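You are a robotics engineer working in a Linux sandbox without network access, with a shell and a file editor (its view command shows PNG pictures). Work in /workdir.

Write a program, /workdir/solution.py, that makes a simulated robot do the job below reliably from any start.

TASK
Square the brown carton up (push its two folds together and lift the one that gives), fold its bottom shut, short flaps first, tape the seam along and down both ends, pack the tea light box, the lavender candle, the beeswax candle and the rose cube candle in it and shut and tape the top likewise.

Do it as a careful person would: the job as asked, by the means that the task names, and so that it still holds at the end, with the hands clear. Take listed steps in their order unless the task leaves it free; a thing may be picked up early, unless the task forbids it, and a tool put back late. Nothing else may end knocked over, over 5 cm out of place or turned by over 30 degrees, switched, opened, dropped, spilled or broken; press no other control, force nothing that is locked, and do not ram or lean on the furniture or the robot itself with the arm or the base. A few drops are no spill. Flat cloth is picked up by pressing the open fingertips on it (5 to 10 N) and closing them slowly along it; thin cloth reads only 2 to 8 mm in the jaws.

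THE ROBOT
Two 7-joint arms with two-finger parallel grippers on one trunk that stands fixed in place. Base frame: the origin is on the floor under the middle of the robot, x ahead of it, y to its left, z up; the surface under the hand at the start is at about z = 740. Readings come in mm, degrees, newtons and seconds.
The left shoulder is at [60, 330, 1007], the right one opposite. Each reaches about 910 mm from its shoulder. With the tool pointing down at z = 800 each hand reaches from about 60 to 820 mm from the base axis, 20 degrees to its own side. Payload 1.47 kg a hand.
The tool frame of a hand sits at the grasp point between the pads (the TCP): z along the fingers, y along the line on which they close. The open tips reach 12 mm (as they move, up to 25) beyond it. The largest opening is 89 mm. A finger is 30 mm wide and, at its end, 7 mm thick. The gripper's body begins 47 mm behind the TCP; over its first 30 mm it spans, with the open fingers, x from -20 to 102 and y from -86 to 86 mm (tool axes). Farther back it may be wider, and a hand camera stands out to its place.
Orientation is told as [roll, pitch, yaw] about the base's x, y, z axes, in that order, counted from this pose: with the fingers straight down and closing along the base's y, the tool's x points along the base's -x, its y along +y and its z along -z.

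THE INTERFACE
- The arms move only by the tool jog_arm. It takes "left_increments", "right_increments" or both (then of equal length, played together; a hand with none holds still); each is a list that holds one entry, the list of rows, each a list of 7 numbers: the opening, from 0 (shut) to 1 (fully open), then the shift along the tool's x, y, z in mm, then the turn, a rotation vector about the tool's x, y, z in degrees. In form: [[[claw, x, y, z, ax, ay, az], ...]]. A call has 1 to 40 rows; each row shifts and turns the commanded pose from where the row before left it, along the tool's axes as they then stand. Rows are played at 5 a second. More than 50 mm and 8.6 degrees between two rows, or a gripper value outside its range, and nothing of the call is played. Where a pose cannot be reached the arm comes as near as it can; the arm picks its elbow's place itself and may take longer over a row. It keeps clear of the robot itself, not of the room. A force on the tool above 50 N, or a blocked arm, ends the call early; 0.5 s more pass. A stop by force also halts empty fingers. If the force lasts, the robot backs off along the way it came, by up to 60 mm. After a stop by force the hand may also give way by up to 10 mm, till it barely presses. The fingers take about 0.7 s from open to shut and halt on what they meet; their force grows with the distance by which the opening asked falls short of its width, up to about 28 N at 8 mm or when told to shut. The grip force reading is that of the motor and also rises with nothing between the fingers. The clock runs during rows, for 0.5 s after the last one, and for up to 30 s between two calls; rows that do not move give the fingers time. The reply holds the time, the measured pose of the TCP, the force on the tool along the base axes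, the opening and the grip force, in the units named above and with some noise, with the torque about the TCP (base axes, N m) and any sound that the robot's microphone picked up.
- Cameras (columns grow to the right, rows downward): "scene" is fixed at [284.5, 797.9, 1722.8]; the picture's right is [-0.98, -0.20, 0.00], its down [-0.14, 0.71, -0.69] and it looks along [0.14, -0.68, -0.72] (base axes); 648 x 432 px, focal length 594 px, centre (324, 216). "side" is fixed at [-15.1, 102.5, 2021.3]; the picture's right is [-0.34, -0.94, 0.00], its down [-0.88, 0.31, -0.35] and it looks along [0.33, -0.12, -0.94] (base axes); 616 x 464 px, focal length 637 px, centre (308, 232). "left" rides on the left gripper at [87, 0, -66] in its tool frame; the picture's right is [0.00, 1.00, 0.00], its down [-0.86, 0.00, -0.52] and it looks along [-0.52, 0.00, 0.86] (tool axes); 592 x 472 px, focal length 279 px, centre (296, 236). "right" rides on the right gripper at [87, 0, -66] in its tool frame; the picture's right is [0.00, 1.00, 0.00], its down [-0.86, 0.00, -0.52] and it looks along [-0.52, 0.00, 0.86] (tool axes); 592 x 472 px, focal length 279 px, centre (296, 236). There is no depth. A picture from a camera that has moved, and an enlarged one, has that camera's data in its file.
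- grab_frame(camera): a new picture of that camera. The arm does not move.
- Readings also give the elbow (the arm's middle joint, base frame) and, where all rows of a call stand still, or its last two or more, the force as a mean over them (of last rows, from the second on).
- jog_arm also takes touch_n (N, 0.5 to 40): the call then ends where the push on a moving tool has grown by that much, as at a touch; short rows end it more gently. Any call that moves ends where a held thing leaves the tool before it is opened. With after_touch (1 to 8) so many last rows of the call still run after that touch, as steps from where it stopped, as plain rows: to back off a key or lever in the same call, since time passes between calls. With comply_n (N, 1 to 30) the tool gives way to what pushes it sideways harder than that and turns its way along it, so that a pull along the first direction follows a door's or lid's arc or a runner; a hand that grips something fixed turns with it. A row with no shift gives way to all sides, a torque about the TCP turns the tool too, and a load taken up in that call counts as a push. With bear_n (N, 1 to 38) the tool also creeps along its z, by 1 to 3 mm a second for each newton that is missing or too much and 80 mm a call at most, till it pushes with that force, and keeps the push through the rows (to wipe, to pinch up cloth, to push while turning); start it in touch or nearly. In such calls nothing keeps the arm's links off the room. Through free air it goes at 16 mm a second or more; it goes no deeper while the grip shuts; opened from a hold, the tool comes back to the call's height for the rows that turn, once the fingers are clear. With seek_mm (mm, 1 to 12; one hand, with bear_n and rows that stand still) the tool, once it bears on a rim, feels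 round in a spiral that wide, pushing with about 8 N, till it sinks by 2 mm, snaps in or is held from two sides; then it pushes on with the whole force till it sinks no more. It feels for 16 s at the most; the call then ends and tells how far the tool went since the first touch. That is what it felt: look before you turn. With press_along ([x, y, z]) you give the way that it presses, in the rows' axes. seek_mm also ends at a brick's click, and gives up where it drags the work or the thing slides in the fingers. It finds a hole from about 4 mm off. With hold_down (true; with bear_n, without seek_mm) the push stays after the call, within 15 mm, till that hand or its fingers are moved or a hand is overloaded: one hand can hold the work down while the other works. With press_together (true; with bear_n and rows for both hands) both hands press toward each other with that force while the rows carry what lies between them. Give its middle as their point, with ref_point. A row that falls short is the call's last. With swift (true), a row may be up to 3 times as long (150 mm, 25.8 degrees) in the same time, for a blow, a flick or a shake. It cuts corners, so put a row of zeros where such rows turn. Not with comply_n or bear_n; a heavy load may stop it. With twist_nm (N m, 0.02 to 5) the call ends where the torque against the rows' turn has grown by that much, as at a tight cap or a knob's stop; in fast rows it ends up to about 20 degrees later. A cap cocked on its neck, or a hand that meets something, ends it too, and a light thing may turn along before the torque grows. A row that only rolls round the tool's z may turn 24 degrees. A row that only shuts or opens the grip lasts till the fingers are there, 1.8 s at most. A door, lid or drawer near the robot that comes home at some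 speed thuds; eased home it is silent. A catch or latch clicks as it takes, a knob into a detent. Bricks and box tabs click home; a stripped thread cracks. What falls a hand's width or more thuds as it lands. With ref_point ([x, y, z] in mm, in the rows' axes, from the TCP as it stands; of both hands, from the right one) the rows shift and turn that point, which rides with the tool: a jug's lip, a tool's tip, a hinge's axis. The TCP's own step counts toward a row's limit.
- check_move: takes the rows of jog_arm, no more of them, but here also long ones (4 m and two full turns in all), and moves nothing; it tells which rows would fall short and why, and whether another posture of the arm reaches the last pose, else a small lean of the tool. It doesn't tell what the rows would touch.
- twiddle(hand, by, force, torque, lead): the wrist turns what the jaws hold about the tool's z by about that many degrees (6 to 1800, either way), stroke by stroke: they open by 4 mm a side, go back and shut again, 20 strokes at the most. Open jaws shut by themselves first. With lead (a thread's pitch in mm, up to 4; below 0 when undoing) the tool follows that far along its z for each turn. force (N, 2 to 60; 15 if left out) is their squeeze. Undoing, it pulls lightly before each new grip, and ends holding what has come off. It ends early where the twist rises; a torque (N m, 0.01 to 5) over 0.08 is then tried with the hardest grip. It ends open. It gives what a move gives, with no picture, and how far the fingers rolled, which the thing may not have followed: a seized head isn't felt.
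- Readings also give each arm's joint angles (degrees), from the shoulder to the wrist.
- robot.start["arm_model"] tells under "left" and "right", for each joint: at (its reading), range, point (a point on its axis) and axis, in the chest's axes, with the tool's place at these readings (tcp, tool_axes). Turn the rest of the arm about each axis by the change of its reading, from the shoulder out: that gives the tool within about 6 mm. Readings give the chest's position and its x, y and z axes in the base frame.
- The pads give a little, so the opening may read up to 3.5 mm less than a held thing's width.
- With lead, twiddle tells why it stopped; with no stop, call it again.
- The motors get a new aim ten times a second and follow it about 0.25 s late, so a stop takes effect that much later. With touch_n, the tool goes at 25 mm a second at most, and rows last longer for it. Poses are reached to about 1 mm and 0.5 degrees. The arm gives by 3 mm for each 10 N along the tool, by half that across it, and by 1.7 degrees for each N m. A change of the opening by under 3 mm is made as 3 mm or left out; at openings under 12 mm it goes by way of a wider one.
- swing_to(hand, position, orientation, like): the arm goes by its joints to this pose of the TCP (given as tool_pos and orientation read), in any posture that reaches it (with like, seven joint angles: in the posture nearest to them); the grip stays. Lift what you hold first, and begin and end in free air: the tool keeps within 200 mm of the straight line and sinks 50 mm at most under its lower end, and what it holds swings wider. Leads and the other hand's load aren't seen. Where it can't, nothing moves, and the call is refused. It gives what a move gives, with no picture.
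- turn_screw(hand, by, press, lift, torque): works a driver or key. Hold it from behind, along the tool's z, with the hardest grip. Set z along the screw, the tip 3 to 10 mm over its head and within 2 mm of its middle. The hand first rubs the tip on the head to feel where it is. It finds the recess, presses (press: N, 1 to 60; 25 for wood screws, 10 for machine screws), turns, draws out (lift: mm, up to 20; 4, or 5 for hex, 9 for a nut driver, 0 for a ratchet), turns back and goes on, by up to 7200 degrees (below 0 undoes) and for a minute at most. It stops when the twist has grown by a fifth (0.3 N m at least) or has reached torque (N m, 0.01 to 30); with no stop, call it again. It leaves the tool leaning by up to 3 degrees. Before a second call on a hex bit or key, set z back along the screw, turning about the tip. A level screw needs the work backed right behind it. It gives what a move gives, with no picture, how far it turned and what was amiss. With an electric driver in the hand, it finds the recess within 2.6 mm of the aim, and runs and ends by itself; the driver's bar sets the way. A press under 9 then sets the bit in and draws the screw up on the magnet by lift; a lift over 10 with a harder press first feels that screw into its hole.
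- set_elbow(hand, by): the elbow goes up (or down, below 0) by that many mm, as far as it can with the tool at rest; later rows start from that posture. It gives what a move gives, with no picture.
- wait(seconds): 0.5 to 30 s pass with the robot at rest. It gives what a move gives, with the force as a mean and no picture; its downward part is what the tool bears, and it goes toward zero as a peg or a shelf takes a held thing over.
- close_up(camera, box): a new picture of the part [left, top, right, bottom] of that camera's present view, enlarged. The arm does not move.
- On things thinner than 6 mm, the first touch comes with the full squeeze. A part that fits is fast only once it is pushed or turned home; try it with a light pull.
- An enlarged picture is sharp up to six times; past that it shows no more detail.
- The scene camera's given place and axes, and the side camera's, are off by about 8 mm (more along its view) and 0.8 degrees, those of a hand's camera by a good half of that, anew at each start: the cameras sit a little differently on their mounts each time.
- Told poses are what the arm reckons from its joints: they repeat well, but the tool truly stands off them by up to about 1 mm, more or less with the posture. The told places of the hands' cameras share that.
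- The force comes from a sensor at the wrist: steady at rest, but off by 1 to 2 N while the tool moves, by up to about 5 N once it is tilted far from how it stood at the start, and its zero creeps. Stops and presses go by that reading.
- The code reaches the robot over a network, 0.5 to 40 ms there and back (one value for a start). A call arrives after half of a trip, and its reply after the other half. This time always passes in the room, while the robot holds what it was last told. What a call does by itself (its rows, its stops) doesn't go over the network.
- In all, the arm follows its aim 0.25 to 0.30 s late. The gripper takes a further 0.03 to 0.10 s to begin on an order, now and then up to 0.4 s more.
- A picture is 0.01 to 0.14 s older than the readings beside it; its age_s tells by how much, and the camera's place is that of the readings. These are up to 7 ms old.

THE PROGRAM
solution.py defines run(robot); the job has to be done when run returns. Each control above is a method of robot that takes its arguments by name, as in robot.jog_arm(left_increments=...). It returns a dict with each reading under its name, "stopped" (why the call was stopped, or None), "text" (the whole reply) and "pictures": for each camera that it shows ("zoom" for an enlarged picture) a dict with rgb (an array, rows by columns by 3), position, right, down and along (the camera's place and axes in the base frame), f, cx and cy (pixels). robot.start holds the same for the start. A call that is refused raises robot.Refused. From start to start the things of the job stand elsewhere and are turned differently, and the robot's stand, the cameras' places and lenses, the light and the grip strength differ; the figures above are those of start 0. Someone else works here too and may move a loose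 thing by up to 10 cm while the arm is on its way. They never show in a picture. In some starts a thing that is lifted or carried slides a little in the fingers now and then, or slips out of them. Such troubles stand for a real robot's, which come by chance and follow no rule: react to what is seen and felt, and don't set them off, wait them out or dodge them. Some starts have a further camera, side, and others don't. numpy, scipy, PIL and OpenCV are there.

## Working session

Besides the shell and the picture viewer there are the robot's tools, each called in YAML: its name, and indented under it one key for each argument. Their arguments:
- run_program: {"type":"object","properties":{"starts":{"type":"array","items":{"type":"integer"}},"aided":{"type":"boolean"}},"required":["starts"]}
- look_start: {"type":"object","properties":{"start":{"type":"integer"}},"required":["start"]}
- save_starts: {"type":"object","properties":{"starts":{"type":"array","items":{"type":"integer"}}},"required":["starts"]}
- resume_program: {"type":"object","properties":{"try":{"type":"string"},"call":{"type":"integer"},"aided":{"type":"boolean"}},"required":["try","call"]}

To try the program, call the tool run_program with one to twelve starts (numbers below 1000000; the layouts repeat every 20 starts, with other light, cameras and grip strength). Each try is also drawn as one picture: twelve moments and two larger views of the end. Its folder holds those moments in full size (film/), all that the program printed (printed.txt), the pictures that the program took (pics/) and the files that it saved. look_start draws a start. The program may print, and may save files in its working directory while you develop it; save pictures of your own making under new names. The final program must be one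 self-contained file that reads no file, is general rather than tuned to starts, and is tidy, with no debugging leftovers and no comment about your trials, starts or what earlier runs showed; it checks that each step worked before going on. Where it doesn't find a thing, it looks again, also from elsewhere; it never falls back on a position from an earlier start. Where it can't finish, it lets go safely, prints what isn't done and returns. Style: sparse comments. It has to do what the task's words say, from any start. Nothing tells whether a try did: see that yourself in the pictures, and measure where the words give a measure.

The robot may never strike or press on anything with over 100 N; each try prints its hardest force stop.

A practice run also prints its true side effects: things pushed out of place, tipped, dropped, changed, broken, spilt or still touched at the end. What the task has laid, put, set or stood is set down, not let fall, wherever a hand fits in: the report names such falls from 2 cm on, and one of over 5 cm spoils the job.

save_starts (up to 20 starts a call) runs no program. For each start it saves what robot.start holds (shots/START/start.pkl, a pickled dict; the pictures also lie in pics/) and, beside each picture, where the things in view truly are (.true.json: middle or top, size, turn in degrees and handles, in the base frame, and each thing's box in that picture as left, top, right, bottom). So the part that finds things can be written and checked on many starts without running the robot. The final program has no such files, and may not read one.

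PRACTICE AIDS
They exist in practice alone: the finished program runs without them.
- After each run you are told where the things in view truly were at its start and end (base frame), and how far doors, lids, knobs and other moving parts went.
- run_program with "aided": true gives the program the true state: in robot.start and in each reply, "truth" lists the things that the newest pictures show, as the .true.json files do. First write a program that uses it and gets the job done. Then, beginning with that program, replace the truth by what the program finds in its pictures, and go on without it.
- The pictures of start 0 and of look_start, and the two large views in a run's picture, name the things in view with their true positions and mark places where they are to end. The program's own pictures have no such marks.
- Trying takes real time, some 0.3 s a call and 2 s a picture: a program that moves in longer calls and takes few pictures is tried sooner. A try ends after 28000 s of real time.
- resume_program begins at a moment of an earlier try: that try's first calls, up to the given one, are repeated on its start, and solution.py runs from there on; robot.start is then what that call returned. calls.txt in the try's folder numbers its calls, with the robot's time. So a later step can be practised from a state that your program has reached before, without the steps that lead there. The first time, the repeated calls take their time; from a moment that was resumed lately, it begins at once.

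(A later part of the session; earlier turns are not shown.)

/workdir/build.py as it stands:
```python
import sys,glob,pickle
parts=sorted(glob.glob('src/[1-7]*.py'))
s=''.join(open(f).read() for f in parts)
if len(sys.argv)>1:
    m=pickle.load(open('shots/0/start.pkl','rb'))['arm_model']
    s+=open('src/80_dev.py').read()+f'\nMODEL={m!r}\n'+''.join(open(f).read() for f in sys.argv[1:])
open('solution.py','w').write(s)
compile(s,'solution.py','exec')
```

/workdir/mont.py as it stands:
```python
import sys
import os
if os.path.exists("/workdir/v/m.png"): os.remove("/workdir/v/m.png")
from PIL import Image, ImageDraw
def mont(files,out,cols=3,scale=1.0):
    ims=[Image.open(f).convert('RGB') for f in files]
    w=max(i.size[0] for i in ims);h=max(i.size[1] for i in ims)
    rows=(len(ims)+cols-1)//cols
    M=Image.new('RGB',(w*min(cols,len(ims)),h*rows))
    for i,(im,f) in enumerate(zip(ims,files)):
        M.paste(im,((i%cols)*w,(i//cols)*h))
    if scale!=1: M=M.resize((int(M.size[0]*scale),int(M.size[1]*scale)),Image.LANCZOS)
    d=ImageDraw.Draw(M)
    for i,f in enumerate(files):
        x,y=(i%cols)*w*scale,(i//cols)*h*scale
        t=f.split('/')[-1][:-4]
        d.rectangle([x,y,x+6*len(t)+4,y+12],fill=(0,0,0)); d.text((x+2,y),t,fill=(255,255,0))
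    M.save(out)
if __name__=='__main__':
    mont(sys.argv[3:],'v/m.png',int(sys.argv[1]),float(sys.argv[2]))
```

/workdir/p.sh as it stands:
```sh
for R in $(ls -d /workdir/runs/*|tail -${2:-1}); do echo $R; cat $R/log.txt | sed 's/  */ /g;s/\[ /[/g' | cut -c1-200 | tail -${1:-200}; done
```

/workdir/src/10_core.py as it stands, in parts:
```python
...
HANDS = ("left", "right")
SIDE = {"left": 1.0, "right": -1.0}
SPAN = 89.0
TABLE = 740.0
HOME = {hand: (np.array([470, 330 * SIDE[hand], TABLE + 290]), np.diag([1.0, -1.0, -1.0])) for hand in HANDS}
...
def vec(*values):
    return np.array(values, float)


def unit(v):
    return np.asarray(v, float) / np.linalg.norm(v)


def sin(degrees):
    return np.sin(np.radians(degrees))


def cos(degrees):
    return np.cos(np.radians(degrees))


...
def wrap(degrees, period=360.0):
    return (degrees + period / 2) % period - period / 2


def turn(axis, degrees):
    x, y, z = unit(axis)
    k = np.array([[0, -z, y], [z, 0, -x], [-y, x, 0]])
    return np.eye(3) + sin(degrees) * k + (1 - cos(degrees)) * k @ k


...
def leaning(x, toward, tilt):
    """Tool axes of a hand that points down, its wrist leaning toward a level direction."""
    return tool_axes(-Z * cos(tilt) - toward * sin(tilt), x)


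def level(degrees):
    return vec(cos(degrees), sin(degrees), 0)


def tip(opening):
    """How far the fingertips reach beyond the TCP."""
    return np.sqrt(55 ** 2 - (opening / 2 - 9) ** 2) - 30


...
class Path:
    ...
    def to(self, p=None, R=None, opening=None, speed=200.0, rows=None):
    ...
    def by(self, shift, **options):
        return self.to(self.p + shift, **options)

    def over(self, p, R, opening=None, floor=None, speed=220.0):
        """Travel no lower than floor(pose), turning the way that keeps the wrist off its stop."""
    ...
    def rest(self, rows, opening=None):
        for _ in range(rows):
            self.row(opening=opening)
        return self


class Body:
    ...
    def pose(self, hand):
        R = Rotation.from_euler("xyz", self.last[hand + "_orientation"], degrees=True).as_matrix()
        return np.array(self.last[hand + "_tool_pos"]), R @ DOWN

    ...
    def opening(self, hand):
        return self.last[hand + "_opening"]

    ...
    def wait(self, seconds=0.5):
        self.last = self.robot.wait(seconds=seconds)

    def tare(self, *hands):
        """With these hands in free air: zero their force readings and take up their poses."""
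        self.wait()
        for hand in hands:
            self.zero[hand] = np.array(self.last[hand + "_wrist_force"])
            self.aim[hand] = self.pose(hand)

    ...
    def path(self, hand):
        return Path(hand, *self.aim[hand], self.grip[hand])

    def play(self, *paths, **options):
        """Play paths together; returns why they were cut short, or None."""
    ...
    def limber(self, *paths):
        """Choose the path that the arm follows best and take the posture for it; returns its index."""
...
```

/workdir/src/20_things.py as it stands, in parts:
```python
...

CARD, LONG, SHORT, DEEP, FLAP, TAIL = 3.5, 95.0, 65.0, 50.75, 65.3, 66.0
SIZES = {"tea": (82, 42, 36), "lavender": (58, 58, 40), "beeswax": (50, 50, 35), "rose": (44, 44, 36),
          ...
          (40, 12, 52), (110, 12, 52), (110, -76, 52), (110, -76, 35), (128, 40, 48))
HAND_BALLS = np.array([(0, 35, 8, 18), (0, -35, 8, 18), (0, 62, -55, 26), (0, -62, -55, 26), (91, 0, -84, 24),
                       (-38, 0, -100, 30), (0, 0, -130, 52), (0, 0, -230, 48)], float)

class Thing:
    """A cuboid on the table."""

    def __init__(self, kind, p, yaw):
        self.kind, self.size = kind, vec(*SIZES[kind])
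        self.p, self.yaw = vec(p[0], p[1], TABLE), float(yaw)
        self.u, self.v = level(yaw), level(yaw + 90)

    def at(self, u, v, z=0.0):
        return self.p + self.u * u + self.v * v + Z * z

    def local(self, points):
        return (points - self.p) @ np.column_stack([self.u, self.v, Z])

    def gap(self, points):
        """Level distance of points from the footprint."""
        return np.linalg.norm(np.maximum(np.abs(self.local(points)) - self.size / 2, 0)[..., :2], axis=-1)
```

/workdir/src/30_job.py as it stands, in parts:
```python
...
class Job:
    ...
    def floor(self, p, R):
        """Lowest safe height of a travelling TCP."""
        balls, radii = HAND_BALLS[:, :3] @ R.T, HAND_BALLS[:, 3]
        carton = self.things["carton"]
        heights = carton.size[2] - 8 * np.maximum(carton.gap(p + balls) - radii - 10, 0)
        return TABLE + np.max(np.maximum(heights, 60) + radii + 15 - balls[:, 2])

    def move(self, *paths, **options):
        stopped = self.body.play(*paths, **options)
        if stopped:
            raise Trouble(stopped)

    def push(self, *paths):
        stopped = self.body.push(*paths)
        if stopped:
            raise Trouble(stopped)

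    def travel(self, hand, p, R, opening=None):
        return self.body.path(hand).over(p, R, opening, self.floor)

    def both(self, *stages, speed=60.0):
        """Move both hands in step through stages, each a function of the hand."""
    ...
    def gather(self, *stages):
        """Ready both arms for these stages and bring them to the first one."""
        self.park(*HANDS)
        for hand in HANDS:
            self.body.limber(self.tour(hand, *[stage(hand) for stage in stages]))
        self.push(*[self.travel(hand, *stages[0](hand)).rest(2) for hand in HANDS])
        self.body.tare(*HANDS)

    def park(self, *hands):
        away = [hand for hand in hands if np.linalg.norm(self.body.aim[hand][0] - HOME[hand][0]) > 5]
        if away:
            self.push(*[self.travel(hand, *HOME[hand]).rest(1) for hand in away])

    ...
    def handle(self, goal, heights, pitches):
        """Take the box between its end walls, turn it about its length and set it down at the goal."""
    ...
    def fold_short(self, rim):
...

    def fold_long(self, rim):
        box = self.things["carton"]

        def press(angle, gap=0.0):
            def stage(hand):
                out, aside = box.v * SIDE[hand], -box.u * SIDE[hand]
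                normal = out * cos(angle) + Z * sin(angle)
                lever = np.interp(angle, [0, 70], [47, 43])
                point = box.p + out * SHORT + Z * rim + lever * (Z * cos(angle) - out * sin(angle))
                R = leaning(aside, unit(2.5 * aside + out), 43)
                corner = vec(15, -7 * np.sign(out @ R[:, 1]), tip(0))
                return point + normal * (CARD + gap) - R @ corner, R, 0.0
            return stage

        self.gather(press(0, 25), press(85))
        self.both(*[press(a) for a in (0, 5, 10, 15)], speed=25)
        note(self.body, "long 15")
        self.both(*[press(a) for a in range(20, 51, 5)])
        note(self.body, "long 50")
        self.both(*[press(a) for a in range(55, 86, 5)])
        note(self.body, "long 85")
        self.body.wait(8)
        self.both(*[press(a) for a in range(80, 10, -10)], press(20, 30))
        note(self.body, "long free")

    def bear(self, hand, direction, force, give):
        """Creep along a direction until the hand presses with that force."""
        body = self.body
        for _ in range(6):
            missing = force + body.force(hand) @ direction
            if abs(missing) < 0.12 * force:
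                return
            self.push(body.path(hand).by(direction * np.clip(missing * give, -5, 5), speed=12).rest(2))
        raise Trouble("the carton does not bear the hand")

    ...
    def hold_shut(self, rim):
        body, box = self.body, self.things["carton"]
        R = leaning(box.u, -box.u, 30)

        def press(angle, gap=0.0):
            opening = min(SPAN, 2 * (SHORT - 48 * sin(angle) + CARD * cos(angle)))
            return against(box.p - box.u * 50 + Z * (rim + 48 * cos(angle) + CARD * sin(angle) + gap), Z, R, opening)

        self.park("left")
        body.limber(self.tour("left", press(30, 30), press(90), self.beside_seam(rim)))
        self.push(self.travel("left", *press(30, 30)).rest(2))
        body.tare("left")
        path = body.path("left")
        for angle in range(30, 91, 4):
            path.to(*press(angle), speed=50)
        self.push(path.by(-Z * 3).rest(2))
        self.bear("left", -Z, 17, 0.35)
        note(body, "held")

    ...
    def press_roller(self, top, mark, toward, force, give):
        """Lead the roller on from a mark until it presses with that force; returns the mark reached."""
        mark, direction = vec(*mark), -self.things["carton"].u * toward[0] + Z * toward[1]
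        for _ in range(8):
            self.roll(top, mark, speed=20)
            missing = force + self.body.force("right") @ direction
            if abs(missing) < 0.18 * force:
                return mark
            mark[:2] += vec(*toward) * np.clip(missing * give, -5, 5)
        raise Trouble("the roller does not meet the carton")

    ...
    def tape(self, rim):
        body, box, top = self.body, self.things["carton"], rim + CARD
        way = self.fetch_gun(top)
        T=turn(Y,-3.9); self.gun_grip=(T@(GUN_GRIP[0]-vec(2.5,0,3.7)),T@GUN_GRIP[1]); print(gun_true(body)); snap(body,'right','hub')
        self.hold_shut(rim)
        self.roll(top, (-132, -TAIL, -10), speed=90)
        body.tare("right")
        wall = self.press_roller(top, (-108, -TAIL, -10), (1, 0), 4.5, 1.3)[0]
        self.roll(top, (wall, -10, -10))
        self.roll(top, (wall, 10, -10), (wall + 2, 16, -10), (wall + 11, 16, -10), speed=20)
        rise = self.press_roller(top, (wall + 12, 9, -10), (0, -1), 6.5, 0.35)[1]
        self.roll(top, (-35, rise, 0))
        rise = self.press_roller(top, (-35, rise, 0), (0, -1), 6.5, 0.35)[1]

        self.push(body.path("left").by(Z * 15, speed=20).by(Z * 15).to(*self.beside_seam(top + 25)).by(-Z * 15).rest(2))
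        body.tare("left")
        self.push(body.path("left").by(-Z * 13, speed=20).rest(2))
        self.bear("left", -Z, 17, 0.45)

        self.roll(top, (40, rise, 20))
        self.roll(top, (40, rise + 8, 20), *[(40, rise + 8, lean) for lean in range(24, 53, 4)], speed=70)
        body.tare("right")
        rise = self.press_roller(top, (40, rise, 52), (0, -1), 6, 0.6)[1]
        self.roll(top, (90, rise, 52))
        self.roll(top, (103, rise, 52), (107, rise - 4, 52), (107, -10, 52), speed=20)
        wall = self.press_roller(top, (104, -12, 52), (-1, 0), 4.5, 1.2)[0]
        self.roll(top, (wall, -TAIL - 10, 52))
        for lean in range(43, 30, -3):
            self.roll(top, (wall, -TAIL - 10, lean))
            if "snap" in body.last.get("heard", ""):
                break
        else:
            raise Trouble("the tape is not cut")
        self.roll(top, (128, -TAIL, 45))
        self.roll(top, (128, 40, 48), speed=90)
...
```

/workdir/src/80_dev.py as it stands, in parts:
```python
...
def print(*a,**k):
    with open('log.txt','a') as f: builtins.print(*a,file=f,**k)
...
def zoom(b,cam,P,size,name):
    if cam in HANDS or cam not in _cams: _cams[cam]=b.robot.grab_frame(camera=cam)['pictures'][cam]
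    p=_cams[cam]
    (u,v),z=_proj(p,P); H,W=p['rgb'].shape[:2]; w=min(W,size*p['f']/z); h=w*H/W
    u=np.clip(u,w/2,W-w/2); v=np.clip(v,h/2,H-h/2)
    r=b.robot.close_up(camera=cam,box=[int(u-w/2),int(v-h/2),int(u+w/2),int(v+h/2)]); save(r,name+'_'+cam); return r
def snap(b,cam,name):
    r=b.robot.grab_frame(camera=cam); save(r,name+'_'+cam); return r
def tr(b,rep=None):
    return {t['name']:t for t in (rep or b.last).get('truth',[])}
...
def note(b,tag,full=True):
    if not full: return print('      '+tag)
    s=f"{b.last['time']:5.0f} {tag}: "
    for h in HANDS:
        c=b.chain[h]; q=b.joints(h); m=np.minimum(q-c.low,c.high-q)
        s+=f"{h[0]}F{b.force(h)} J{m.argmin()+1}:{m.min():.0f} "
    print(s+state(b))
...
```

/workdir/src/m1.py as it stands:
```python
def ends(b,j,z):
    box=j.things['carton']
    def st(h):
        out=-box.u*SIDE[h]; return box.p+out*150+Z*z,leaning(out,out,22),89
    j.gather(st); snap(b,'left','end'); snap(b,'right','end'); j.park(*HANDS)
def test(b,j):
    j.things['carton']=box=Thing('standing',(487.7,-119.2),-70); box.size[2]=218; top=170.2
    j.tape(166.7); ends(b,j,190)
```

View /workdir/v/m.png

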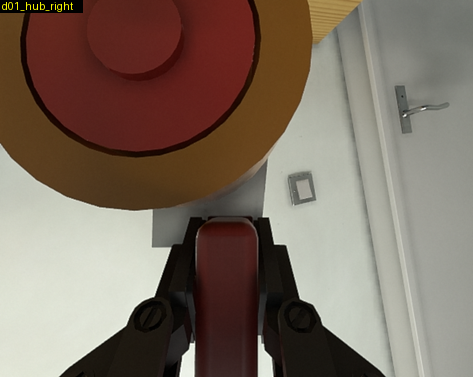

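```bash
cd /workdir && sed -i 's/-TAIL - 10/-TAIL/g' src/30_job.py && sed -i 's/65.3, 66.0/65.3, 57.0/; s/-76/-TAIL/g' src/20_things.py && python3 build.py src/m1.py
```

```text
(no output)
```

resume_program:
  try: "038_start4"
  call: 92
  aided: true

```text
start 4: the program ran to its end; ended at 385 s after 81 calls; force stops 0; side effects: none; picture: runs/043_start4/film.png
truly, at the start (base frame, mm): brown carton middle [482.0, -59.0, 742.0], turned -95.0 degrees; tea light box middle [532.0, 170.0, 758.0], turned 4.0 degrees; brown carton inside top [437.0, -55.0, 808.0], turned -95.0 degrees; lavender candle middle [429.0, 107.0, 760.0], turned -58.0 degrees; beeswax candle middle [690.0, 51.0, 757.0], turned 45.0 degrees; rose cube candle middle [627.0, 178.0, 758.0], turned -107.0 degrees; brown carton back wall middle [471.0, -188.0, 750.0], turned to 178.0 degrees (shut 90.0, open 0.0); brown carton back bottom flap middle [387.0, -181.0, 750.0], turned to 0.0 degrees (shut 90.0, open 0.0); brown carton front bottom flap middle [398.0, -52.0, 742.0], turned to 0.0 degrees (shut 90.0, open 0.0); brown carton left wall middle [484.0, -29.0, 748.0], turned to 2.0 degrees (shut 90.0, open 0.0); brown carton left bottom flap middle [404.0, -22.0, 748.0], turned to 0.0 degrees (shut 90.0, open 0.0); brown carton back top flap middle [555.0, -195.0, 750.0], turned to 0.0 degrees (shut 90.0, open 0.0); brown carton front top flap middle [565.0, -66.0, 742.0], turned to 0.0 degrees (shut 90.0, open 0.0); brown carton left top flap middle [564.0, -35.0, 748.0], turned to 0.0 degrees (shut 90.0, open 0.0); red tape gun middle [557.0, -381.0, 769.0], turned -5.0 degrees
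truly, at the end (base frame, mm): brown carton middle [427.0, -144.0, 856.0], turned -69.0 degrees; tea light box middle [532.0, 170.0, 758.0], turned 4.0 degrees; brown carton inside top [489.0, -119.0, 901.0], turned -69.0 degrees; lavender candle middle [426.0, 173.0, 760.0], turned -63.0 degrees; beeswax candle middle [690.0, 51.0, 757.0], turned 45.0 degrees; rose cube candle middle [627.0, 178.0, 758.0], turned -107.0 degrees; brown carton right bottom flap middle [513.0, -180.0, 903.0], turned to 90.2 degrees (shut 90.0, open 0.0); brown carton right wall middle [525.0, -211.0, 856.0], turned to 88.8 degrees (shut 90.0, open 0.0); brown carton front bottom flap middle [458.0, -132.0, 907.0], turned to 90.3 degrees (shut 90.0, open 0.0); brown carton back bottom flap middle [521.0, -110.0, 907.0], turned to 90.4 degrees (shut 90.0, open 0.0); brown carton right top flap middle [525.0, -211.0, 777.0], turned to -0.0 degrees (shut 90.0, open 0.0); red tape gun middle [559.0, -380.0, 769.0], turned -5.0 degrees; brown carton left bottom flap middle [466.0, -62.0, 903.0], turned to 90.1 degrees (shut 90.0, open 0.0); brown carton back wall middle [552.0, -97.0, 856.0], turned to 91.2 degrees (shut 90.0, open 0.0); brown carton front top flap middle [427.0, -144.0, 773.0], turned to 0.3 degrees (shut 90.0, open 0.0); yellow wax sponge middle [460.0, -511.0, 747.0], turned 0.0 degrees
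truly, parts that move: brown carton back wall turns from 90 (shut) to 0 (open) degrees: 178 at the start, 90.8 to 178 on the way, 91.2 at the end; brown carton back bottom flap turns from 90 (shut) to 0 (open) degrees: 0 at the start, 0 to 90.4 on the way, 90.4 at the end; brown carton front bottom flap turns from 90 (shut) to 0 (open) degrees: 0 at the start, 0 to 90.4 on the way, 90.3 at the end; brown carton left wall turns from 90 (shut) to 0 (open) degrees: 2 at the start, 2 to 89.2 on the way, 88.8 at the end; brown carton left bottom flap turns from 90 (shut) to 0 (open) degrees: 0 at the start, 0 to 90.3 on the way, 90.1 at the end; brown carton back top flap turns from 90 (shut) to 0 (open) degrees: 0 at the start, -0.1 to 0.8 on the way, 0.8 at the end; brown carton front top flap turns from 90 (shut) to 0 (open) degrees: 0 at the start, -0.6 to 1.6 on the way, 0.3 at the end; brown carton left top flap turns from 90 (shut) to 0 (open) degrees: 0 at the start, 0 to 0 on the way, 0 at the end
```

```bash
cd /workdir && sh p.sh | sed 's/: lF.*C\[/ C[/' | cut -c1-130 | grep -E "rip|snap|gun|TROU|STOP|END"; tail -1 runs/043*/calls.txt; python3 mont.py 2 1 runs/043*/d0[23]*.png
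```

```text
 240 gripped 22.0 C[425, -142, 856] y-70 t90 
 283 [-106.4 -10. -10. ] at -113.0 -11.6 v-0.2 F -3.9 -0.7 o22.0 rip, rip C[426, -142, 856] y-69 t90 
 289 [-94.4 7.1 -10. ] at -93.1 9.1 v-0.2 F -0.5 4.8 o22.0 rip C[426, -142, 856] y-69 t90 
 294 [-35. 6.5 0. ] at -33.5 9.5 v0.1 F -0.7 8.3 o22.0 rip, rip C[426, -142, 856] y-69 t90 
 311 [40. 7.1 20. ] at 37.4 10.7 v0.8 F -1.1 9.0 o22.0 rip, rip C[427, -142, 856] y-69 t90 
 319 [90. 7.1 52. ] at 86.2 11.2 v-0.2 F -0.6 5.6 o22.0 rip, rip C[427, -141, 856] y-69 t90 
 326 [101. -12. 52.] at 104.1 -13.7 v-0.2 F 3.9 -0.2 o22.0 rip C[428, -143, 856] y-69 t90 
 328 [101. -57. 52.] at 104.2 -58.7 v-0.1 F 3.5 0.2 o22.0 rip C[428, -143, 856] y-69 t90 
 331 [101. -57. 40.] at 104.1 -57.9 v-0.1 F 4.6 0.7 o22.0 snap C[428, -144, 856] y-69 t90 
 364 gun down C[427, -144, 856] y-69 t90 
 384.7 END: l [469.7 329.5 1030.8] F[1.1 -1.1 0.4] o88.8 | r [469.8 -330. 1029.9] F[0.3 0.3 -0.1] o88.8 | C[427, -144, 856] y-69 t
173 384.7 s wait
```

View /workdir/v/m.png

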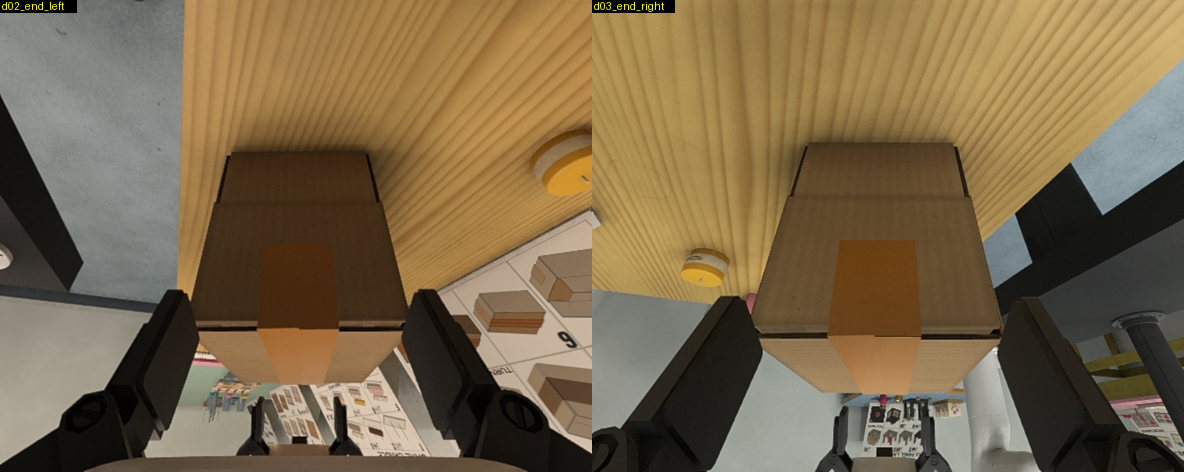

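```bash
cd /workdir
python3 - <<'E'
s=open('src/20_things.py').read()
old=s[s.index("HAND_BALLS ="):s.index("class Thing")]
new='''SLOTS = {"tea": (-66, 8, 26), "rose": (67, -22, -26), "lavender": (8, 31, 0), "beeswax": (0, -31, 0)}


def hand_balls(opening):
    """Balls (x, y, z, radius) that fill the hand, in the tool's axes."""
    y, end = opening / 2, tip(opening)
    finger = np.array([(8, y + 3, end - 6, 7), (-8, y + 3, end - 6, 7), (0, y + 6, end - 28, 15),
                       (0, y + 19, end - 58, 15), (0, 41 + 0.7 * y, end - 77, 15), (3, 24, -76, 30), (0, 14, -125, 39)])
    return np.vstack([finger, finger * vec(1, -1, 1, 1), (-33, 0, -104, 27), (91, 0, -84, 21), (60, 0, -115, 15),
                      (0, 0, -190, 45), (0, 0, -260, 55)])


'''
s=s.replace(old,new)
s+='''
    def distance(self, points):
        return np.hypot(self.gap(points), np.maximum(points[..., 2] - TABLE - self.size[2], 0))
'''
open('src/20_things.py','w').write(s)
s=open('src/30_job.py').read()
s=s.replace('''        balls, radii = HAND_BALLS[:, :3] @ R.T, HAND_BALLS[:, 3]
''','''        balls, radii = hand_balls(SPAN)[:, :3] @ R.T, hand_balls(SPAN)[:, 3] + 13
''')
old=s[s.index("    def fold_long("):s.index("    def bear(")]
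new='''    def at_long_flaps(self, rim, across, above, facing):
        """Stage with a fingertip's corner on either side of the box, placed from the flap's hinge."""
        box = self.things["carton"]

        def stage(hand):
            out, aside = box.v * SIDE[hand], -box.u * SIDE[hand]
            R = leaning(aside, unit(2.5 * aside + out), 43)
            corner = vec(15, 7 * facing * np.sign(out @ R[:, 1]), tip(0))
            return box.p + out * (SHORT + across) + Z * (rim + above) - R @ corner, R, 0.0
        return stage

    def spread_long(self, rim):
        def press(angle, gap=0.0):
            lever = np.interp(angle, [0, 60], [52, 46])
            return self.at_long_flaps(rim, lever * sin(angle) - gap * cos(angle), lever * cos(angle) + gap * sin(angle), 1)

        above = self.at_long_flaps(rim, -22, 85, 1)
        self.gather(above, press(0, 22), press(128))
        self.both(press(0, 22))
        self.both(*[press(a) for a in (0, 5, 10, 15)], speed=25)
        note(self.body, "spread 15")
        self.both(*[press(a) for a in range(20, 81, 6)])
        note(self.body, "spread 80")
        self.both(*[press(a) for a in range(86, 129, 6)])
        note(self.body, "spread 128")
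        self.body.wait(8)
        self.both(*[press(a) for a in range(120, 30, -10)], press(35, 30))
        note(self.body, "spread free")
        self.things["carton"].size[1] = 250

    def fold_long(self, rim, start=0):
        def press(angle, gap=0.0):
            if angle < 0:
                return self.at_long_flaps(rim, CARD + gap - FLAP * sin(angle), FLAP * cos(angle) - 18, -1)
            lever, off = np.interp(angle, [0, 70], [47, 43]), CARD + gap
            return self.at_long_flaps(rim, off * cos(angle) - lever * sin(angle), lever * cos(angle) + off * sin(angle), -1)

        self.gather(press(start, 25), press(85))
        self.both(*[press(a) for a in range(start, 16, 5)], speed=25)
        note(self.body, "long 15")
        self.both(*[press(a) for a in range(20, 51, 5)])
        note(self.body, "long 50")
        self.both(*[press(a) for a in range(55, 86, 5)])
        note(self.body, "long 85")
        self.body.wait(8)
        self.both(*[press(a) for a in range(80, 10, -10)], press(20, 30))
        note(self.body, "long free")
        self.things["carton"].size[1:] = 137, rim + 52

'''
s=s.replace(old,new)
s+='''
    # ------------------------------------------------------------ packing

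    def room(self, p, R, opening, but):
        """How near the hand comes to the things on the table."""
        balls = hand_balls(opening)
        return min((thing.distance(p + balls[:, :3] @ R.T) - balls[:, 3]).min()
                   for name, thing in self.things.items() if name != but)

    def holding(self, good, yaw, tilt):
        R = leaning(level(yaw), -level(yaw), tilt)
        return good.at(0, 0, good.size[2] - 10) - R[:, 2] * (tip(good.size[1]) - 8), R

    def pack(self, name):
        body, box, good = self.body, self.things["carton"], self.things[name]
        along, across, roll = SLOTS[name]
        tilt, width = 10 + across / 3, good.size[1]
        slot = Thing(name, box.at(along, across), box.yaw + 90)
        edge, rolled = slot.p + box.u * np.sign(roll) * width / 2, turn(box.v, roll)
        p, R = self.holding(slot, slot.yaw, tilt)
        put, R = edge + rolled @ (p - edge) + Z * CARD * (2 if roll else 1), rolled @ R
        entry = put + box.u * np.sign(roll) * 10
        high = vec(*entry[:2], TABLE + 245)
        grasps = [self.holding(good, good.yaw + spin, tilt) for spin in range(0, 360, {"tea": 180, "rose": 90}.get(name, 30))]
        rooms = [min(self.room(*grasp, width + 18, name), 15) for grasp in grasps]
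        grasps = [grasp for grasp, room in zip(grasps, rooms) if room > max(rooms) - 5]
        hand = "left"
        self.park(*HANDS)
        tours = [self.travel(hand, p + Z * 70, axes).to(p).by(Z * 80).over(high, R, floor=self.laden).to(put).to(high)
                 .over(*HOME[hand], floor=self.floor) for p, axes in grasps]
        p, axes = grasps[body.limber(*tours)]
        self.push(self.travel(hand, p + Z * 70, axes, width + 18).to(p + Z * 25).to(p, speed=50).rest(2))
        self.move(body.path(hand).rest(4, width - 4))
        note(body, f"gripped {name} {body.opening(hand)} {body.last[hand + '_gripper_force']}")
        self.move(body.path(hand).by(Z * 15, speed=40).by(Z * 65, speed=120).over(high, R, floor=self.laden, speed=160).rest(1))
        body.tare(hand)
        self.move(body.path(hand).to(entry + Z * 60, speed=100).to(entry + Z * 10, speed=50).to(put + Z * 6, speed=30).rest(2))
        note(body, f"in {name} {body.opening(hand)}")
        print(body.play(body.path(hand).by(-Z * 11, speed=7), touch_n=1.5), body.pose(hand)[0] - put)
        self.push(body.path(hand).rest(4, width + 9).by(-R[:, 2] * 25, speed=30).rest(1))
        note(body, f"put {name}")
        self.push(body.path(hand).by(Z * 140, speed=110))
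'''
s=s.replace('''    def move(self, *paths''','''    def laden(self, p, R):
        return self.floor(p, R) + 25

    def move(self, *paths''')
open('src/30_job.py','w').write(s)
E
cat >> src/80_dev.py <<'E'
def goods(b,j):
    T=tr(b); box=j.things['carton']
    print({k.split()[0]:(box.local(vec(*t['centre'])).round().tolist(),round(wrap(t['yaw']-box.yaw,90)),t['tilt']) for k,t in T.items() if 'candle' in k and 'leaf' not in k or 'tea' in k})
E
cat > src/m1.py <<'E'
def test(b,j):
    j.things['carton']=box=Thing('standing',(489,-120),-69); box.size[2]=171
    W=((490,-120),-70)
    j.handle(Thing('lying',*W),(116,68.5),(50,-40))
    j.handle(Thing('standing',*W),(68.5,54.3),(50,-40)); j.things['carton'].size[2]=171
    j.park(*HANDS); snap(b,'side','up')
    j.spread_long(105); j.park(*HANDS); zoom(b,'side',box.at(0,0,80),400,'spread')
E
python3 build.py src/m1.py
```

```text
(no output)
```

resume_program:
  try: "043_start4"
  call: 173
  aided: true

```text
start 4: the program ran to its end; ended at 492 s after 43 calls; force stops 0; side effects: none; picture: runs/044_start4/film.png
truly, at the start (base frame, mm): brown carton middle [482.0, -59.0, 742.0], turned -95.0 degrees; tea light box middle [532.0, 170.0, 758.0], turned 4.0 degrees; brown carton inside top [437.0, -55.0, 808.0], turned -95.0 degrees; lavender candle middle [429.0, 107.0, 760.0], turned -58.0 degrees; beeswax candle middle [690.0, 51.0, 757.0], turned 45.0 degrees; rose cube candle middle [627.0, 178.0, 758.0], turned -107.0 degrees; brown carton back wall middle [471.0, -188.0, 750.0], turned to 178.0 degrees (shut 90.0, open 0.0); brown carton back bottom flap middle [387.0, -181.0, 750.0], turned to 0.0 degrees (shut 90.0, open 0.0); brown carton front bottom flap middle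 [398.0, -52.0, 742.0], turned to 0.0 degrees (shut 90.0, open 0.0); brown carton left wall middle [484.0, -29.0, 748.0], turned to 2.0 degrees (shut 90.0, open 0.0); brown carton left bottom flap middle [404.0, -22.0, 748.0], turned to 0.0 degrees (shut 90.0, open 0.0); brown carton back top flap middle [555.0, -195.0, 750.0], turned to 0.0 degrees (shut 90.0, open 0.0); brown carton front top flap middle [565.0, -66.0, 742.0], turned to 0.0 degrees (shut 90.0, open 0.0); brown carton left top flap middle [564.0, -35.0, 748.0], turned to 0.0 degrees (shut 90.0, open 0.0); red tape gun middle [557.0, -381.0, 769.0], turned -5.0 degrees
truly, at the end (base frame, mm): brown carton middle [552.0, -98.0, 792.0], turned -71.0 degrees; tea light box middle [532.0, 170.0, 758.0], turned 4.0 degrees; brown carton inside top [489.0, -119.0, 748.0], turned -71.0 degrees; lavender candle middle [426.0, 173.0, 760.0], turned -63.0 degrees; beeswax candle middle [690.0, 51.0, 757.0], turned 45.0 degrees; rose cube candle middle [627.0, 178.0, 758.0], turned -107.0 degrees; brown carton right top flap middle [521.0, -212.0, 872.0], turned to -0.0 degrees (shut 90.0, open 0.0); brown carton back top flap middle [396.0, -154.0, 850.0], turned to -78.5 degrees (shut 90.0, open 0.0); brown carton right wall middle [521.0, -212.0, 792.0], turned to 88.8 degrees (shut 90.0, open 0.0); red tape gun middle [559.0, -380.0, 769.0], turned -5.0 degrees; brown carton back wall middle [427.0, -143.0, 792.0], turned to 91.2 degrees (shut 90.0, open 0.0); brown carton front top flap middle [582.0, -87.0, 852.0], turned to -73.6 degrees (shut 90.0, open 0.0); brown carton right bottom flap middle [510.0, -181.0, 746.0], turned to 89.9 degrees (shut 90.0, open 0.0); yellow wax sponge middle [460.0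, -511.0, 747.0], turned 0.0 degrees; brown carton left top flap middle [458.0, -30.0, 872.0], turned to 1.4 degrees (shut 90.0, open 0.0); brown carton back bottom flap middle [458.0, -133.0, 742.0], turned to 90.3 degrees (shut 90.0, open 0.0)
truly, parts that move: brown carton back wall turns from 90 (shut) to 0 (open) degrees: 178 at the start, 90.8 to 178 on the way, 91.2 at the end; brown carton back bottom flap turns from 90 (shut) to 0 (open) degrees: 0 at the start, 0 to 90.4 on the way, 90.3 at the end; brown carton front bottom flap turns from 90 (shut) to 0 (open) degrees: 0 at the start, 0 to 90.4 on the way, 90.2 at the end; brown carton left wall turns from 90 (shut) to 0 (open) degrees: 2 at the start, 2 to 89.2 on the way, 88.8 at the end; brown carton left bottom flap turns from 90 (shut) to 0 (open) degrees: 0 at the start, 0 to 90.3 on the way, 89.9 at the end; brown carton back top flap turns from 90 (shut) to 0 (open) degrees: 0 at the start, -131.6 to 2.4 on the way, -78.5 at the end; brown carton front top flap turns from 90 (shut) to 0 (open) degrees: 0 at the start, -123.9 to 1.6 on the way, -73.6 at the end; brown carton left top flap turns from 90 (shut) to 0 (open) degrees: 0 at the start, 0 to 1.7 on the way, 1.4 at the end
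```

```bash
cd /workdir && sh p.sh | cut -c1-150; tail -1 runs/044*/calls.txt; python3 mont.py 2 0.9 runs/044*/d0*.png
```

```text
/workdir/runs/044_start4
 limber left [19] [-62. -24. 52. 120. 19. 76. -17.]
 limber right [24] [1. -13. -0. 120. -0. 73. 0.]
 398 squeeze -1.5 3.4: lF[-1.9 3.2 1.1] J4:39 rF[1.6 -2.8 0.1] J4:36 C[426, -143, 857] y-69 t90 
 399 squeeze -3.1 5.3: lF[-2.1 5. 1.6] J4:39 rF[2.1 -4.8 0.3] J4:36 C[427, -143, 857] y-69 t90 
 406 turned: lF[-4.2 3.9 -4.9] J3:47 rF[2.8 -5.8 -1.5] J4:44 C[490, -120, 887] y-70 t180 
 407 down: lF[-4.4 3.7 -4.9] J3:47 rF[2.7 -5.8 0.8] J4:44 C[490, -119, 875] y-70 t180 
 411 free: lF[-0.9 -1.4 -5.8] J3:49 rF[-0.1 -0.4 -0.3] J4:39 C[490, -118, 875] y-70 t180 
 limber left [14] [-69. -28. 57. 119. 24. 78. -21.]
 limber right [25] [1. -13. -0. 120. -0. 73. 0.]
 432 squeeze -1.5 3.7: lF[-1.2 3.7 0.3] J4:38 rF[0.9 -3.4 0. ] J4:37 C[490, -118, 876] y-70 t180 
 433 squeeze -3.0 5.7: lF[-1.9 5.3 0.8] J4:38 rF[1.9 -5.4 -0.5] J4:37 C[491, -119, 875] y-71 t180 
 440 turned: lF[-3. 4.7 -6.3] J3:45 rF[2.1 -7. -0.2] J4:43 C[553, -96, 807] y-70 t90 
 442 down: lF[-2.9 4.4 -6.4] J3:43 rF[1.8 -6.9 0.1] J4:44 C[554, -96, 794] y-70 t90 
 445 free: lF[-1.2 -1.6 -5.7] J3:47 rF[0.2 -0.4 -0.1] J4:39 C[553, -96, 792] y-71 t90 
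 limber left [30] [-1. -13. 1. 120. 0. 73. -0.]
 limber right [28] [1. -13. -0. 120. -0. 73. 0.]
 468 spread 15: lF[-4.2 -1.5 2.3] J7:60 rF[4.3 1.8 0.9] J4:35 C[552, -98, 792] y-71 t90 Bt=-19 Ft=-19 
 471 spread 80: lF[1.2 -1.3 5.8] J7:64 rF[-1. -0.7 6.2] J4:27 C[553, -98, 792] y-71 t90 Bt=-73 Ft=-72 
 474 spread 128: lF[5.9 0. 3.6] J7:68 rF[-3.7 -2.8 4.9] J4:28 C[553, -98, 792] y-71 t90 Bt=-131 Ft=-122 
 485 spread free: lF[0.1 0. -0.1] J7:60 rF[0. -0.4 0. ] J4:37 C[552, -98, 792] y-71 t90 Bt=-78 Ft=-74 
 491.8 END: l [468.9 330.3 1030.2] F[2.6 -1.5 2.3] o0.0 | r [469.9 -329.9 1030.4] F[0. 0. -0.3] o0.0 | C[552, -98, 792] y-71 t90 Bt=-78 Ft=-74 
216 491.8 s wait
```

View /workdir/v/m.png

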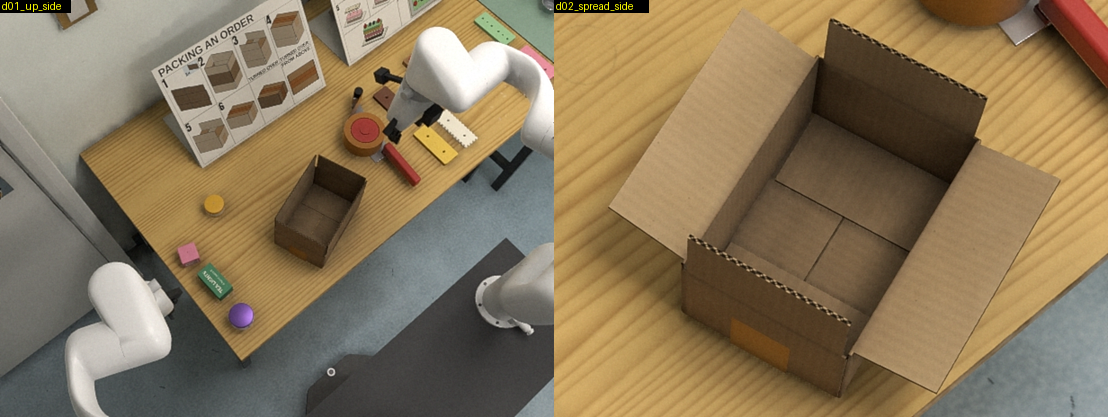

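```bash
cd /workdir
cat > src/m1.py <<'E'
def test(b,j):
    j.things['carton']=box=Thing('standing',(489.5,-120.5),-71); box.size[1:]=270,171
    for n in SLOTS:
        j.pack(n); goods(b,j)
    j.park(*HANDS); zoom(b,'side',box.at(0,0,60),300,'packed')
E
python3 build.py src/m1.py
```

```text
(no output)
```

resume_program:
  try: "044_start4"
  call: 216
  aided: true

```text
start 4: the program ran to its end; ended at 608 s after 49 calls; force stops 0; side effects: none; picture: runs/045_start4/film.png
truly, at the start (base frame, mm): brown carton middle [482.0, -59.0, 742.0], turned -95.0 degrees; tea light box middle [532.0, 170.0, 758.0], turned 4.0 degrees; brown carton inside top [437.0, -55.0, 808.0], turned -95.0 degrees; lavender candle middle [429.0, 107.0, 760.0], turned -58.0 degrees; beeswax candle middle [690.0, 51.0, 757.0], turned 45.0 degrees; rose cube candle middle [627.0, 178.0, 758.0], turned -107.0 degrees; brown carton back wall middle [471.0, -188.0, 750.0], turned to 178.0 degrees (shut 90.0, open 0.0); brown carton back bottom flap middle [387.0, -181.0, 750.0], turned to 0.0 degrees (shut 90.0, open 0.0); brown carton front bottom flap middle [398.0, -52.0, 742.0], turned to 0.0 degrees (shut 90.0, open 0.0); brown carton left wall middle [484.0, -29.0, 748.0], turned to 2.0 degrees (shut 90.0, open 0.0); brown carton left bottom flap middle [404.0, -22.0, 748.0], turned to 0.0 degrees (shut 90.0, open 0.0); brown carton back top flap middle [555.0, -195.0, 750.0], turned to 0.0 degrees (shut 90.0, open 0.0); brown carton front top flap middle [565.0, -66.0, 742.0], turned to 0.0 degrees (shut 90.0, open 0.0); brown carton left top flap middle [564.0, -35.0, 748.0], turned to 0.0 degrees (shut 90.0, open 0.0); red tape gun middle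 [557.0, -381.0, 769.0], turned -5.0 degrees
truly, at the end (base frame, mm): brown carton middle [552.0, -96.0, 792.0], turned -70.0 degrees; tea light box middle [476.0, -55.0, 765.0], turned 19.0 degrees; brown carton inside top [489.0, -119.0, 748.0], turned -70.0 degrees; lavender candle middle [521.0, -119.0, 766.0], turned -72.0 degrees; beeswax candle middle [461.0, -130.0, 761.0], turned -11.0 degrees; rose cube candle middle [490.0, -190.0, 765.0], turned -72.0 degrees; brown carton right top flap middle [522.0, -211.0, 872.0], turned to -0.0 degrees (shut 90.0, open 0.0); brown carton back top flap middle [396.0, -155.0, 850.0], turned to -78.1 degrees (shut 90.0, open 0.0); brown carton right wall middle [521.0, -211.0, 792.0], turned to 88.8 degrees (shut 90.0, open 0.0); red tape gun middle [559.0, -380.0, 769.0], turned -5.0 degrees; brown carton back wall middle [426.0, -144.0, 792.0], turned to 91.2 degrees (shut 90.0, open 0.0); brown carton front top flap middle [582.0, -86.0, 853.0], turned to -73.4 degrees (shut 90.0, open 0.0); brown carton right bottom flap middle [510.0, -180.0, 746.0], turned to 89.9 degrees (shut 90.0, open 0.0); yellow wax sponge middle [460.0, -511.0, 747.0], turned 0.0 degrees; brown carton left top flap middle [457.0, -30.0, 872.0], turned to 1.4 degrees (shut 90.0, open 0.0); brown carton back bottom flap middle [458.0, -132.0, 742.0], turned to 90.2 degrees (shut 90.0, open 0.0)
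truly, parts that move: brown carton back wall turns from 90 (shut) to 0 (open) degrees: 178 at the start, 91.2 to 178 on the way, 91.2 at the end; brown carton back bottom flap turns from 90 (shut) to 0 (open) degrees: 0 at the start, 0 to 90.4 on the way, 90.2 at the end; brown carton front bottom flap turns from 90 (shut) to 0 (open) degrees: 0 at the start, 0 to 90.3 on the way, 90.2 at the end; brown carton left wall turns from 90 (shut) to 0 (open) degrees: 2 at the start, 2 to 88.8 on the way, 88.8 at the end; brown carton left bottom flap turns from 90 (shut) to 0 (open) degrees: 0 at the start, 0 to 90.1 on the way, 89.9 at the end; brown carton back top flap turns from 90 (shut) to 0 (open) degrees: 0 at the start, -131 to 0.8 on the way, -78.1 at the end; brown carton front top flap turns from 90 (shut) to 0 (open) degrees: 0 at the start, -123.6 to 0.3 on the way, -73.4 at the end; brown carton left top flap turns from 90 (shut) to 0 (open) degrees: 0 at the start, 0 to 1.7 on the way, 1.4 at the end
```

```bash
cd /workdir && sh p.sh | cut -c1-190; tail -1 runs/045*/calls.txt; python3 mont.py 2 0.9 runs/045*/d0*.png
```

```text
/workdir/runs/045_start4
 limber left [1, 0] [1. -13. -0. 120. -0. 73. 0.]
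 498 gripped tea 41.6 8.1: lF[0.4 -0.5 1. ] J4:48 rF[0.9 0. -0.3] J4:61 C[552, -97, 792] y-70 t90 Bt=-78 Ft=-73 
 507 in tea 41.6: lF[0. 0.1 -0.2] J4:45 rF[0.8 0.1 -0.3] J4:61 C[552, -97, 792] y-70 t90 Bt=-78 Ft=-73 
stopped in row 6 (left hand): the force on the tool changed by as much as was asked; the commanded pose now lies on the row's line, as far along as the tool got [1. -0.5 0.5]
 512 put tea: lF[-0.2 0.2 0.3] J4:41 rF[0.7 -0.1 -0.4] J4:61 C[552, -96, 792] y-70 t90 Bt=-78 Ft=-73 
{'tea': ([-66.0, 9.0, 25.0], 0, 0), 'lavender': ([-298.0, 36.0, 20.0], 8, 0), 'beeswax': ([-97.0, 245.0, 17.0], 26, 0), 'rose': ([-237.0, 227.0, 18.0], -36, 0)}
 limber left [30, 29] [1. -13. -0. 120. -0. 73. 0.]
 525 gripped rose 44.0 18.9: lF[0. -0.3 0.2] J4:78 rF[0.6 0.1 -0.5] J4:61 C[552, -96, 792] y-70 t90 Bt=-78 Ft=-73 
 535 in rose 44.0: lF[-1.3 1.3 5.2] J4:74 rF[0.7 0.1 -0.3] J4:61 C[552, -96, 792] y-70 t90 Bt=-78 Ft=-73 
stopped in row 2 (left hand): the force on the tool changed by as much as was asked; the commanded pose now lies on the row's line, as far along as the tool got [0.6 0.4 8.8]
 540 put rose: lF[-0.2 0. 0.5] J4:71 rF[0.7 -0.1 -0.3] J4:61 C[552, -96, 792] y-70 t90 Bt=-78 Ft=-73 
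{'tea': ([-66.0, 9.0, 25.0], 0, 0), 'lavender': ([-298.0, 36.0, 20.0], 8, 0), 'beeswax': ([-97.0, 245.0, 17.0], 26, 0), 'rose': ([66.0, -22.0, 25.0], -1, 0)}
 limber left [15, 23, 22, 30, 30, 30, 30, 30, 23, 30, 30, 30] [-57. -22. 49. 120. 17. 75. -14.]
 555 gripped lavender 57.2 18.6: lF[0.2 0.1 1.6] J4:30 rF[0.4 0.1 -0.4] J4:61 C[552, -96, 792] y-70 t90 Bt=-78 Ft=-73 
 565 in lavender 57.2: lF[-0.1 0.1 0.3] J2:52 rF[0.6 0. -0.3] J4:61 C[552, -96, 792] y-70 t90 Bt=-78 Ft=-73 
stopped in row 3 (left hand): the force on the tool changed by as much as was asked; the commanded pose now lies on the row's line, as far along as the tool got [-0.4 0.3 4.8]
 570 put lavender: lF[-0.2 0. 1. ] J2:54 rF[0.6 -0.1 -0.2] J4:61 C[552, -96, 792] y-70 t90 Bt=-78 Ft=-73 
{'tea': ([-66.0, 9.0, 25.0], 0, 0), 'lavender': ([9.0, 30.0, 26.0], -1, 5), 'beeswax': ([-97.0, 245.0, 17.0], 26, 0), 'rose': ([66.0, -22.0, 25.0], -1, 0)}
 limber left [15, 16, 7, 8, 9, 6, 5, 7, 15, 15] [-1. -13. 1. 120. 0. 73. -0.]
 586 gripped beeswax 49.2 17.9: lF[0. 0.5 -0.3] J4:37 rF[0.5 0.1 -0.2] J4:61 C[552, -96, 792] y-70 t90 Bt=-78 Ft=-73 
 596 in beeswax 49.2: lF[-0.2 0. -0.1] J4:67 rF[0.3 0. -0.3] J4:61 C[552, -96, 792] y-70 t90 Bt=-78 Ft=-73 
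stopped in row 6 (left hand): the force on the tool changed by as much as was asked; the commanded pose now lies on the row's line, as far along as the tool got [-0.2 0.4 -0. ]
 601 put beeswax: lF[-0.2 0. 0.5] J4:66 rF[0.4 0. -0.2] J4:61 C[552, -96, 792] y-70 t90 Bt=-78 Ft=-73 
{'tea': ([-66.0, 9.0, 25.0], 0, 0), 'lavender': ([9.0, 30.0, 26.0], -1, 5), 'beeswax': ([-0.0, -30.0, 21.0], -30, 0), 'rose': ([66.0, -22.0, 25.0], -1, 0)}
 607.6 END: l [470.4 329.4 1030.7] F[0. 0. 0.7] o59.2 | r [469.9 -329.9 1030.6] F[0.2 0.1 -0.2] o0.0 | C[552, -96, 792] y-70 t90 Bt=-78 Ft=-73 
265 607.6 s wait
```

View /workdir/v/m.png

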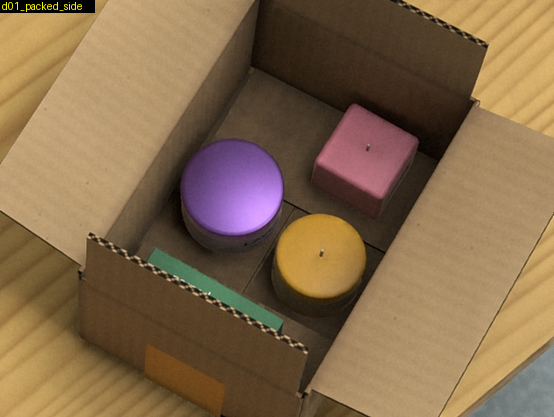

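```bash
cd /workdir
python3 - <<'E'
s=open('src/30_job.py').read()
s=s.replace("self.things[\"carton\"], rim + CARD\n","self.things[\"carton\"], rim + CARD / 2\n")
s=s.replace("(-108, -TAIL, -10), (1, 0), 4.5, 1.3)","(-106, -TAIL, -10), (1, 0), 6.5, 1.3)").replace("(104, -12, 52), (-1, 0), 4.5, 1.2)","(102, -12, 52), (-1, 0), 6.5, 1.2)")
s=s.replace("(0, -1), 6.5, 0.35","(0, -1), 8, 0.35").replace("(0, -1), 6, 0.6","(0, -1), 8, 0.6").replace("< 0.18 * force","< 0.12 * force")
s=s.replace("(wall, 10, -10), (wall + 2, 16, -10), (wall + 11, 16, -10)","(wall - 2, 0, -10), (wall - 2, 12, -10), (wall, 17, -10), (wall + 10, 17, -10)").replace("(wall + 12, 9, -10)","(wall + 14, 10, -10)")
s=s.replace('self.bear("left", -Z, 17, 0.45)','self.bear("left", -Z, 22, 0.45)').replace('self.bear("left", -Z, 17, 0.35)','self.bear("left", -Z, 22, 0.35)')
open('src/30_job.py','w').write(s)
E
cat > src/m1.py <<'E'
def ends(b,j,z):
    box=j.things['carton']
    def st(h):
        out=-box.u*SIDE[h]; return box.p+out*150+Z*z,leaning(out,out,22),89
    j.gather(st); snap(b,'left','end'); snap(b,'right','end'); j.park(*HANDS)
def test(b,j):
    j.things['carton']=box=Thing('standing',(489,-120),-70); box.size[1:]=270,171
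    j.fold_short(103.2); goods(b,j); j.fold_long(103.2,-90); j.park(*HANDS); snap(b,'side','shut')
    j.tape(103.2); ends(b,j,150)
E
python3 build.py src/m1.py
```

```text
(no output)
```

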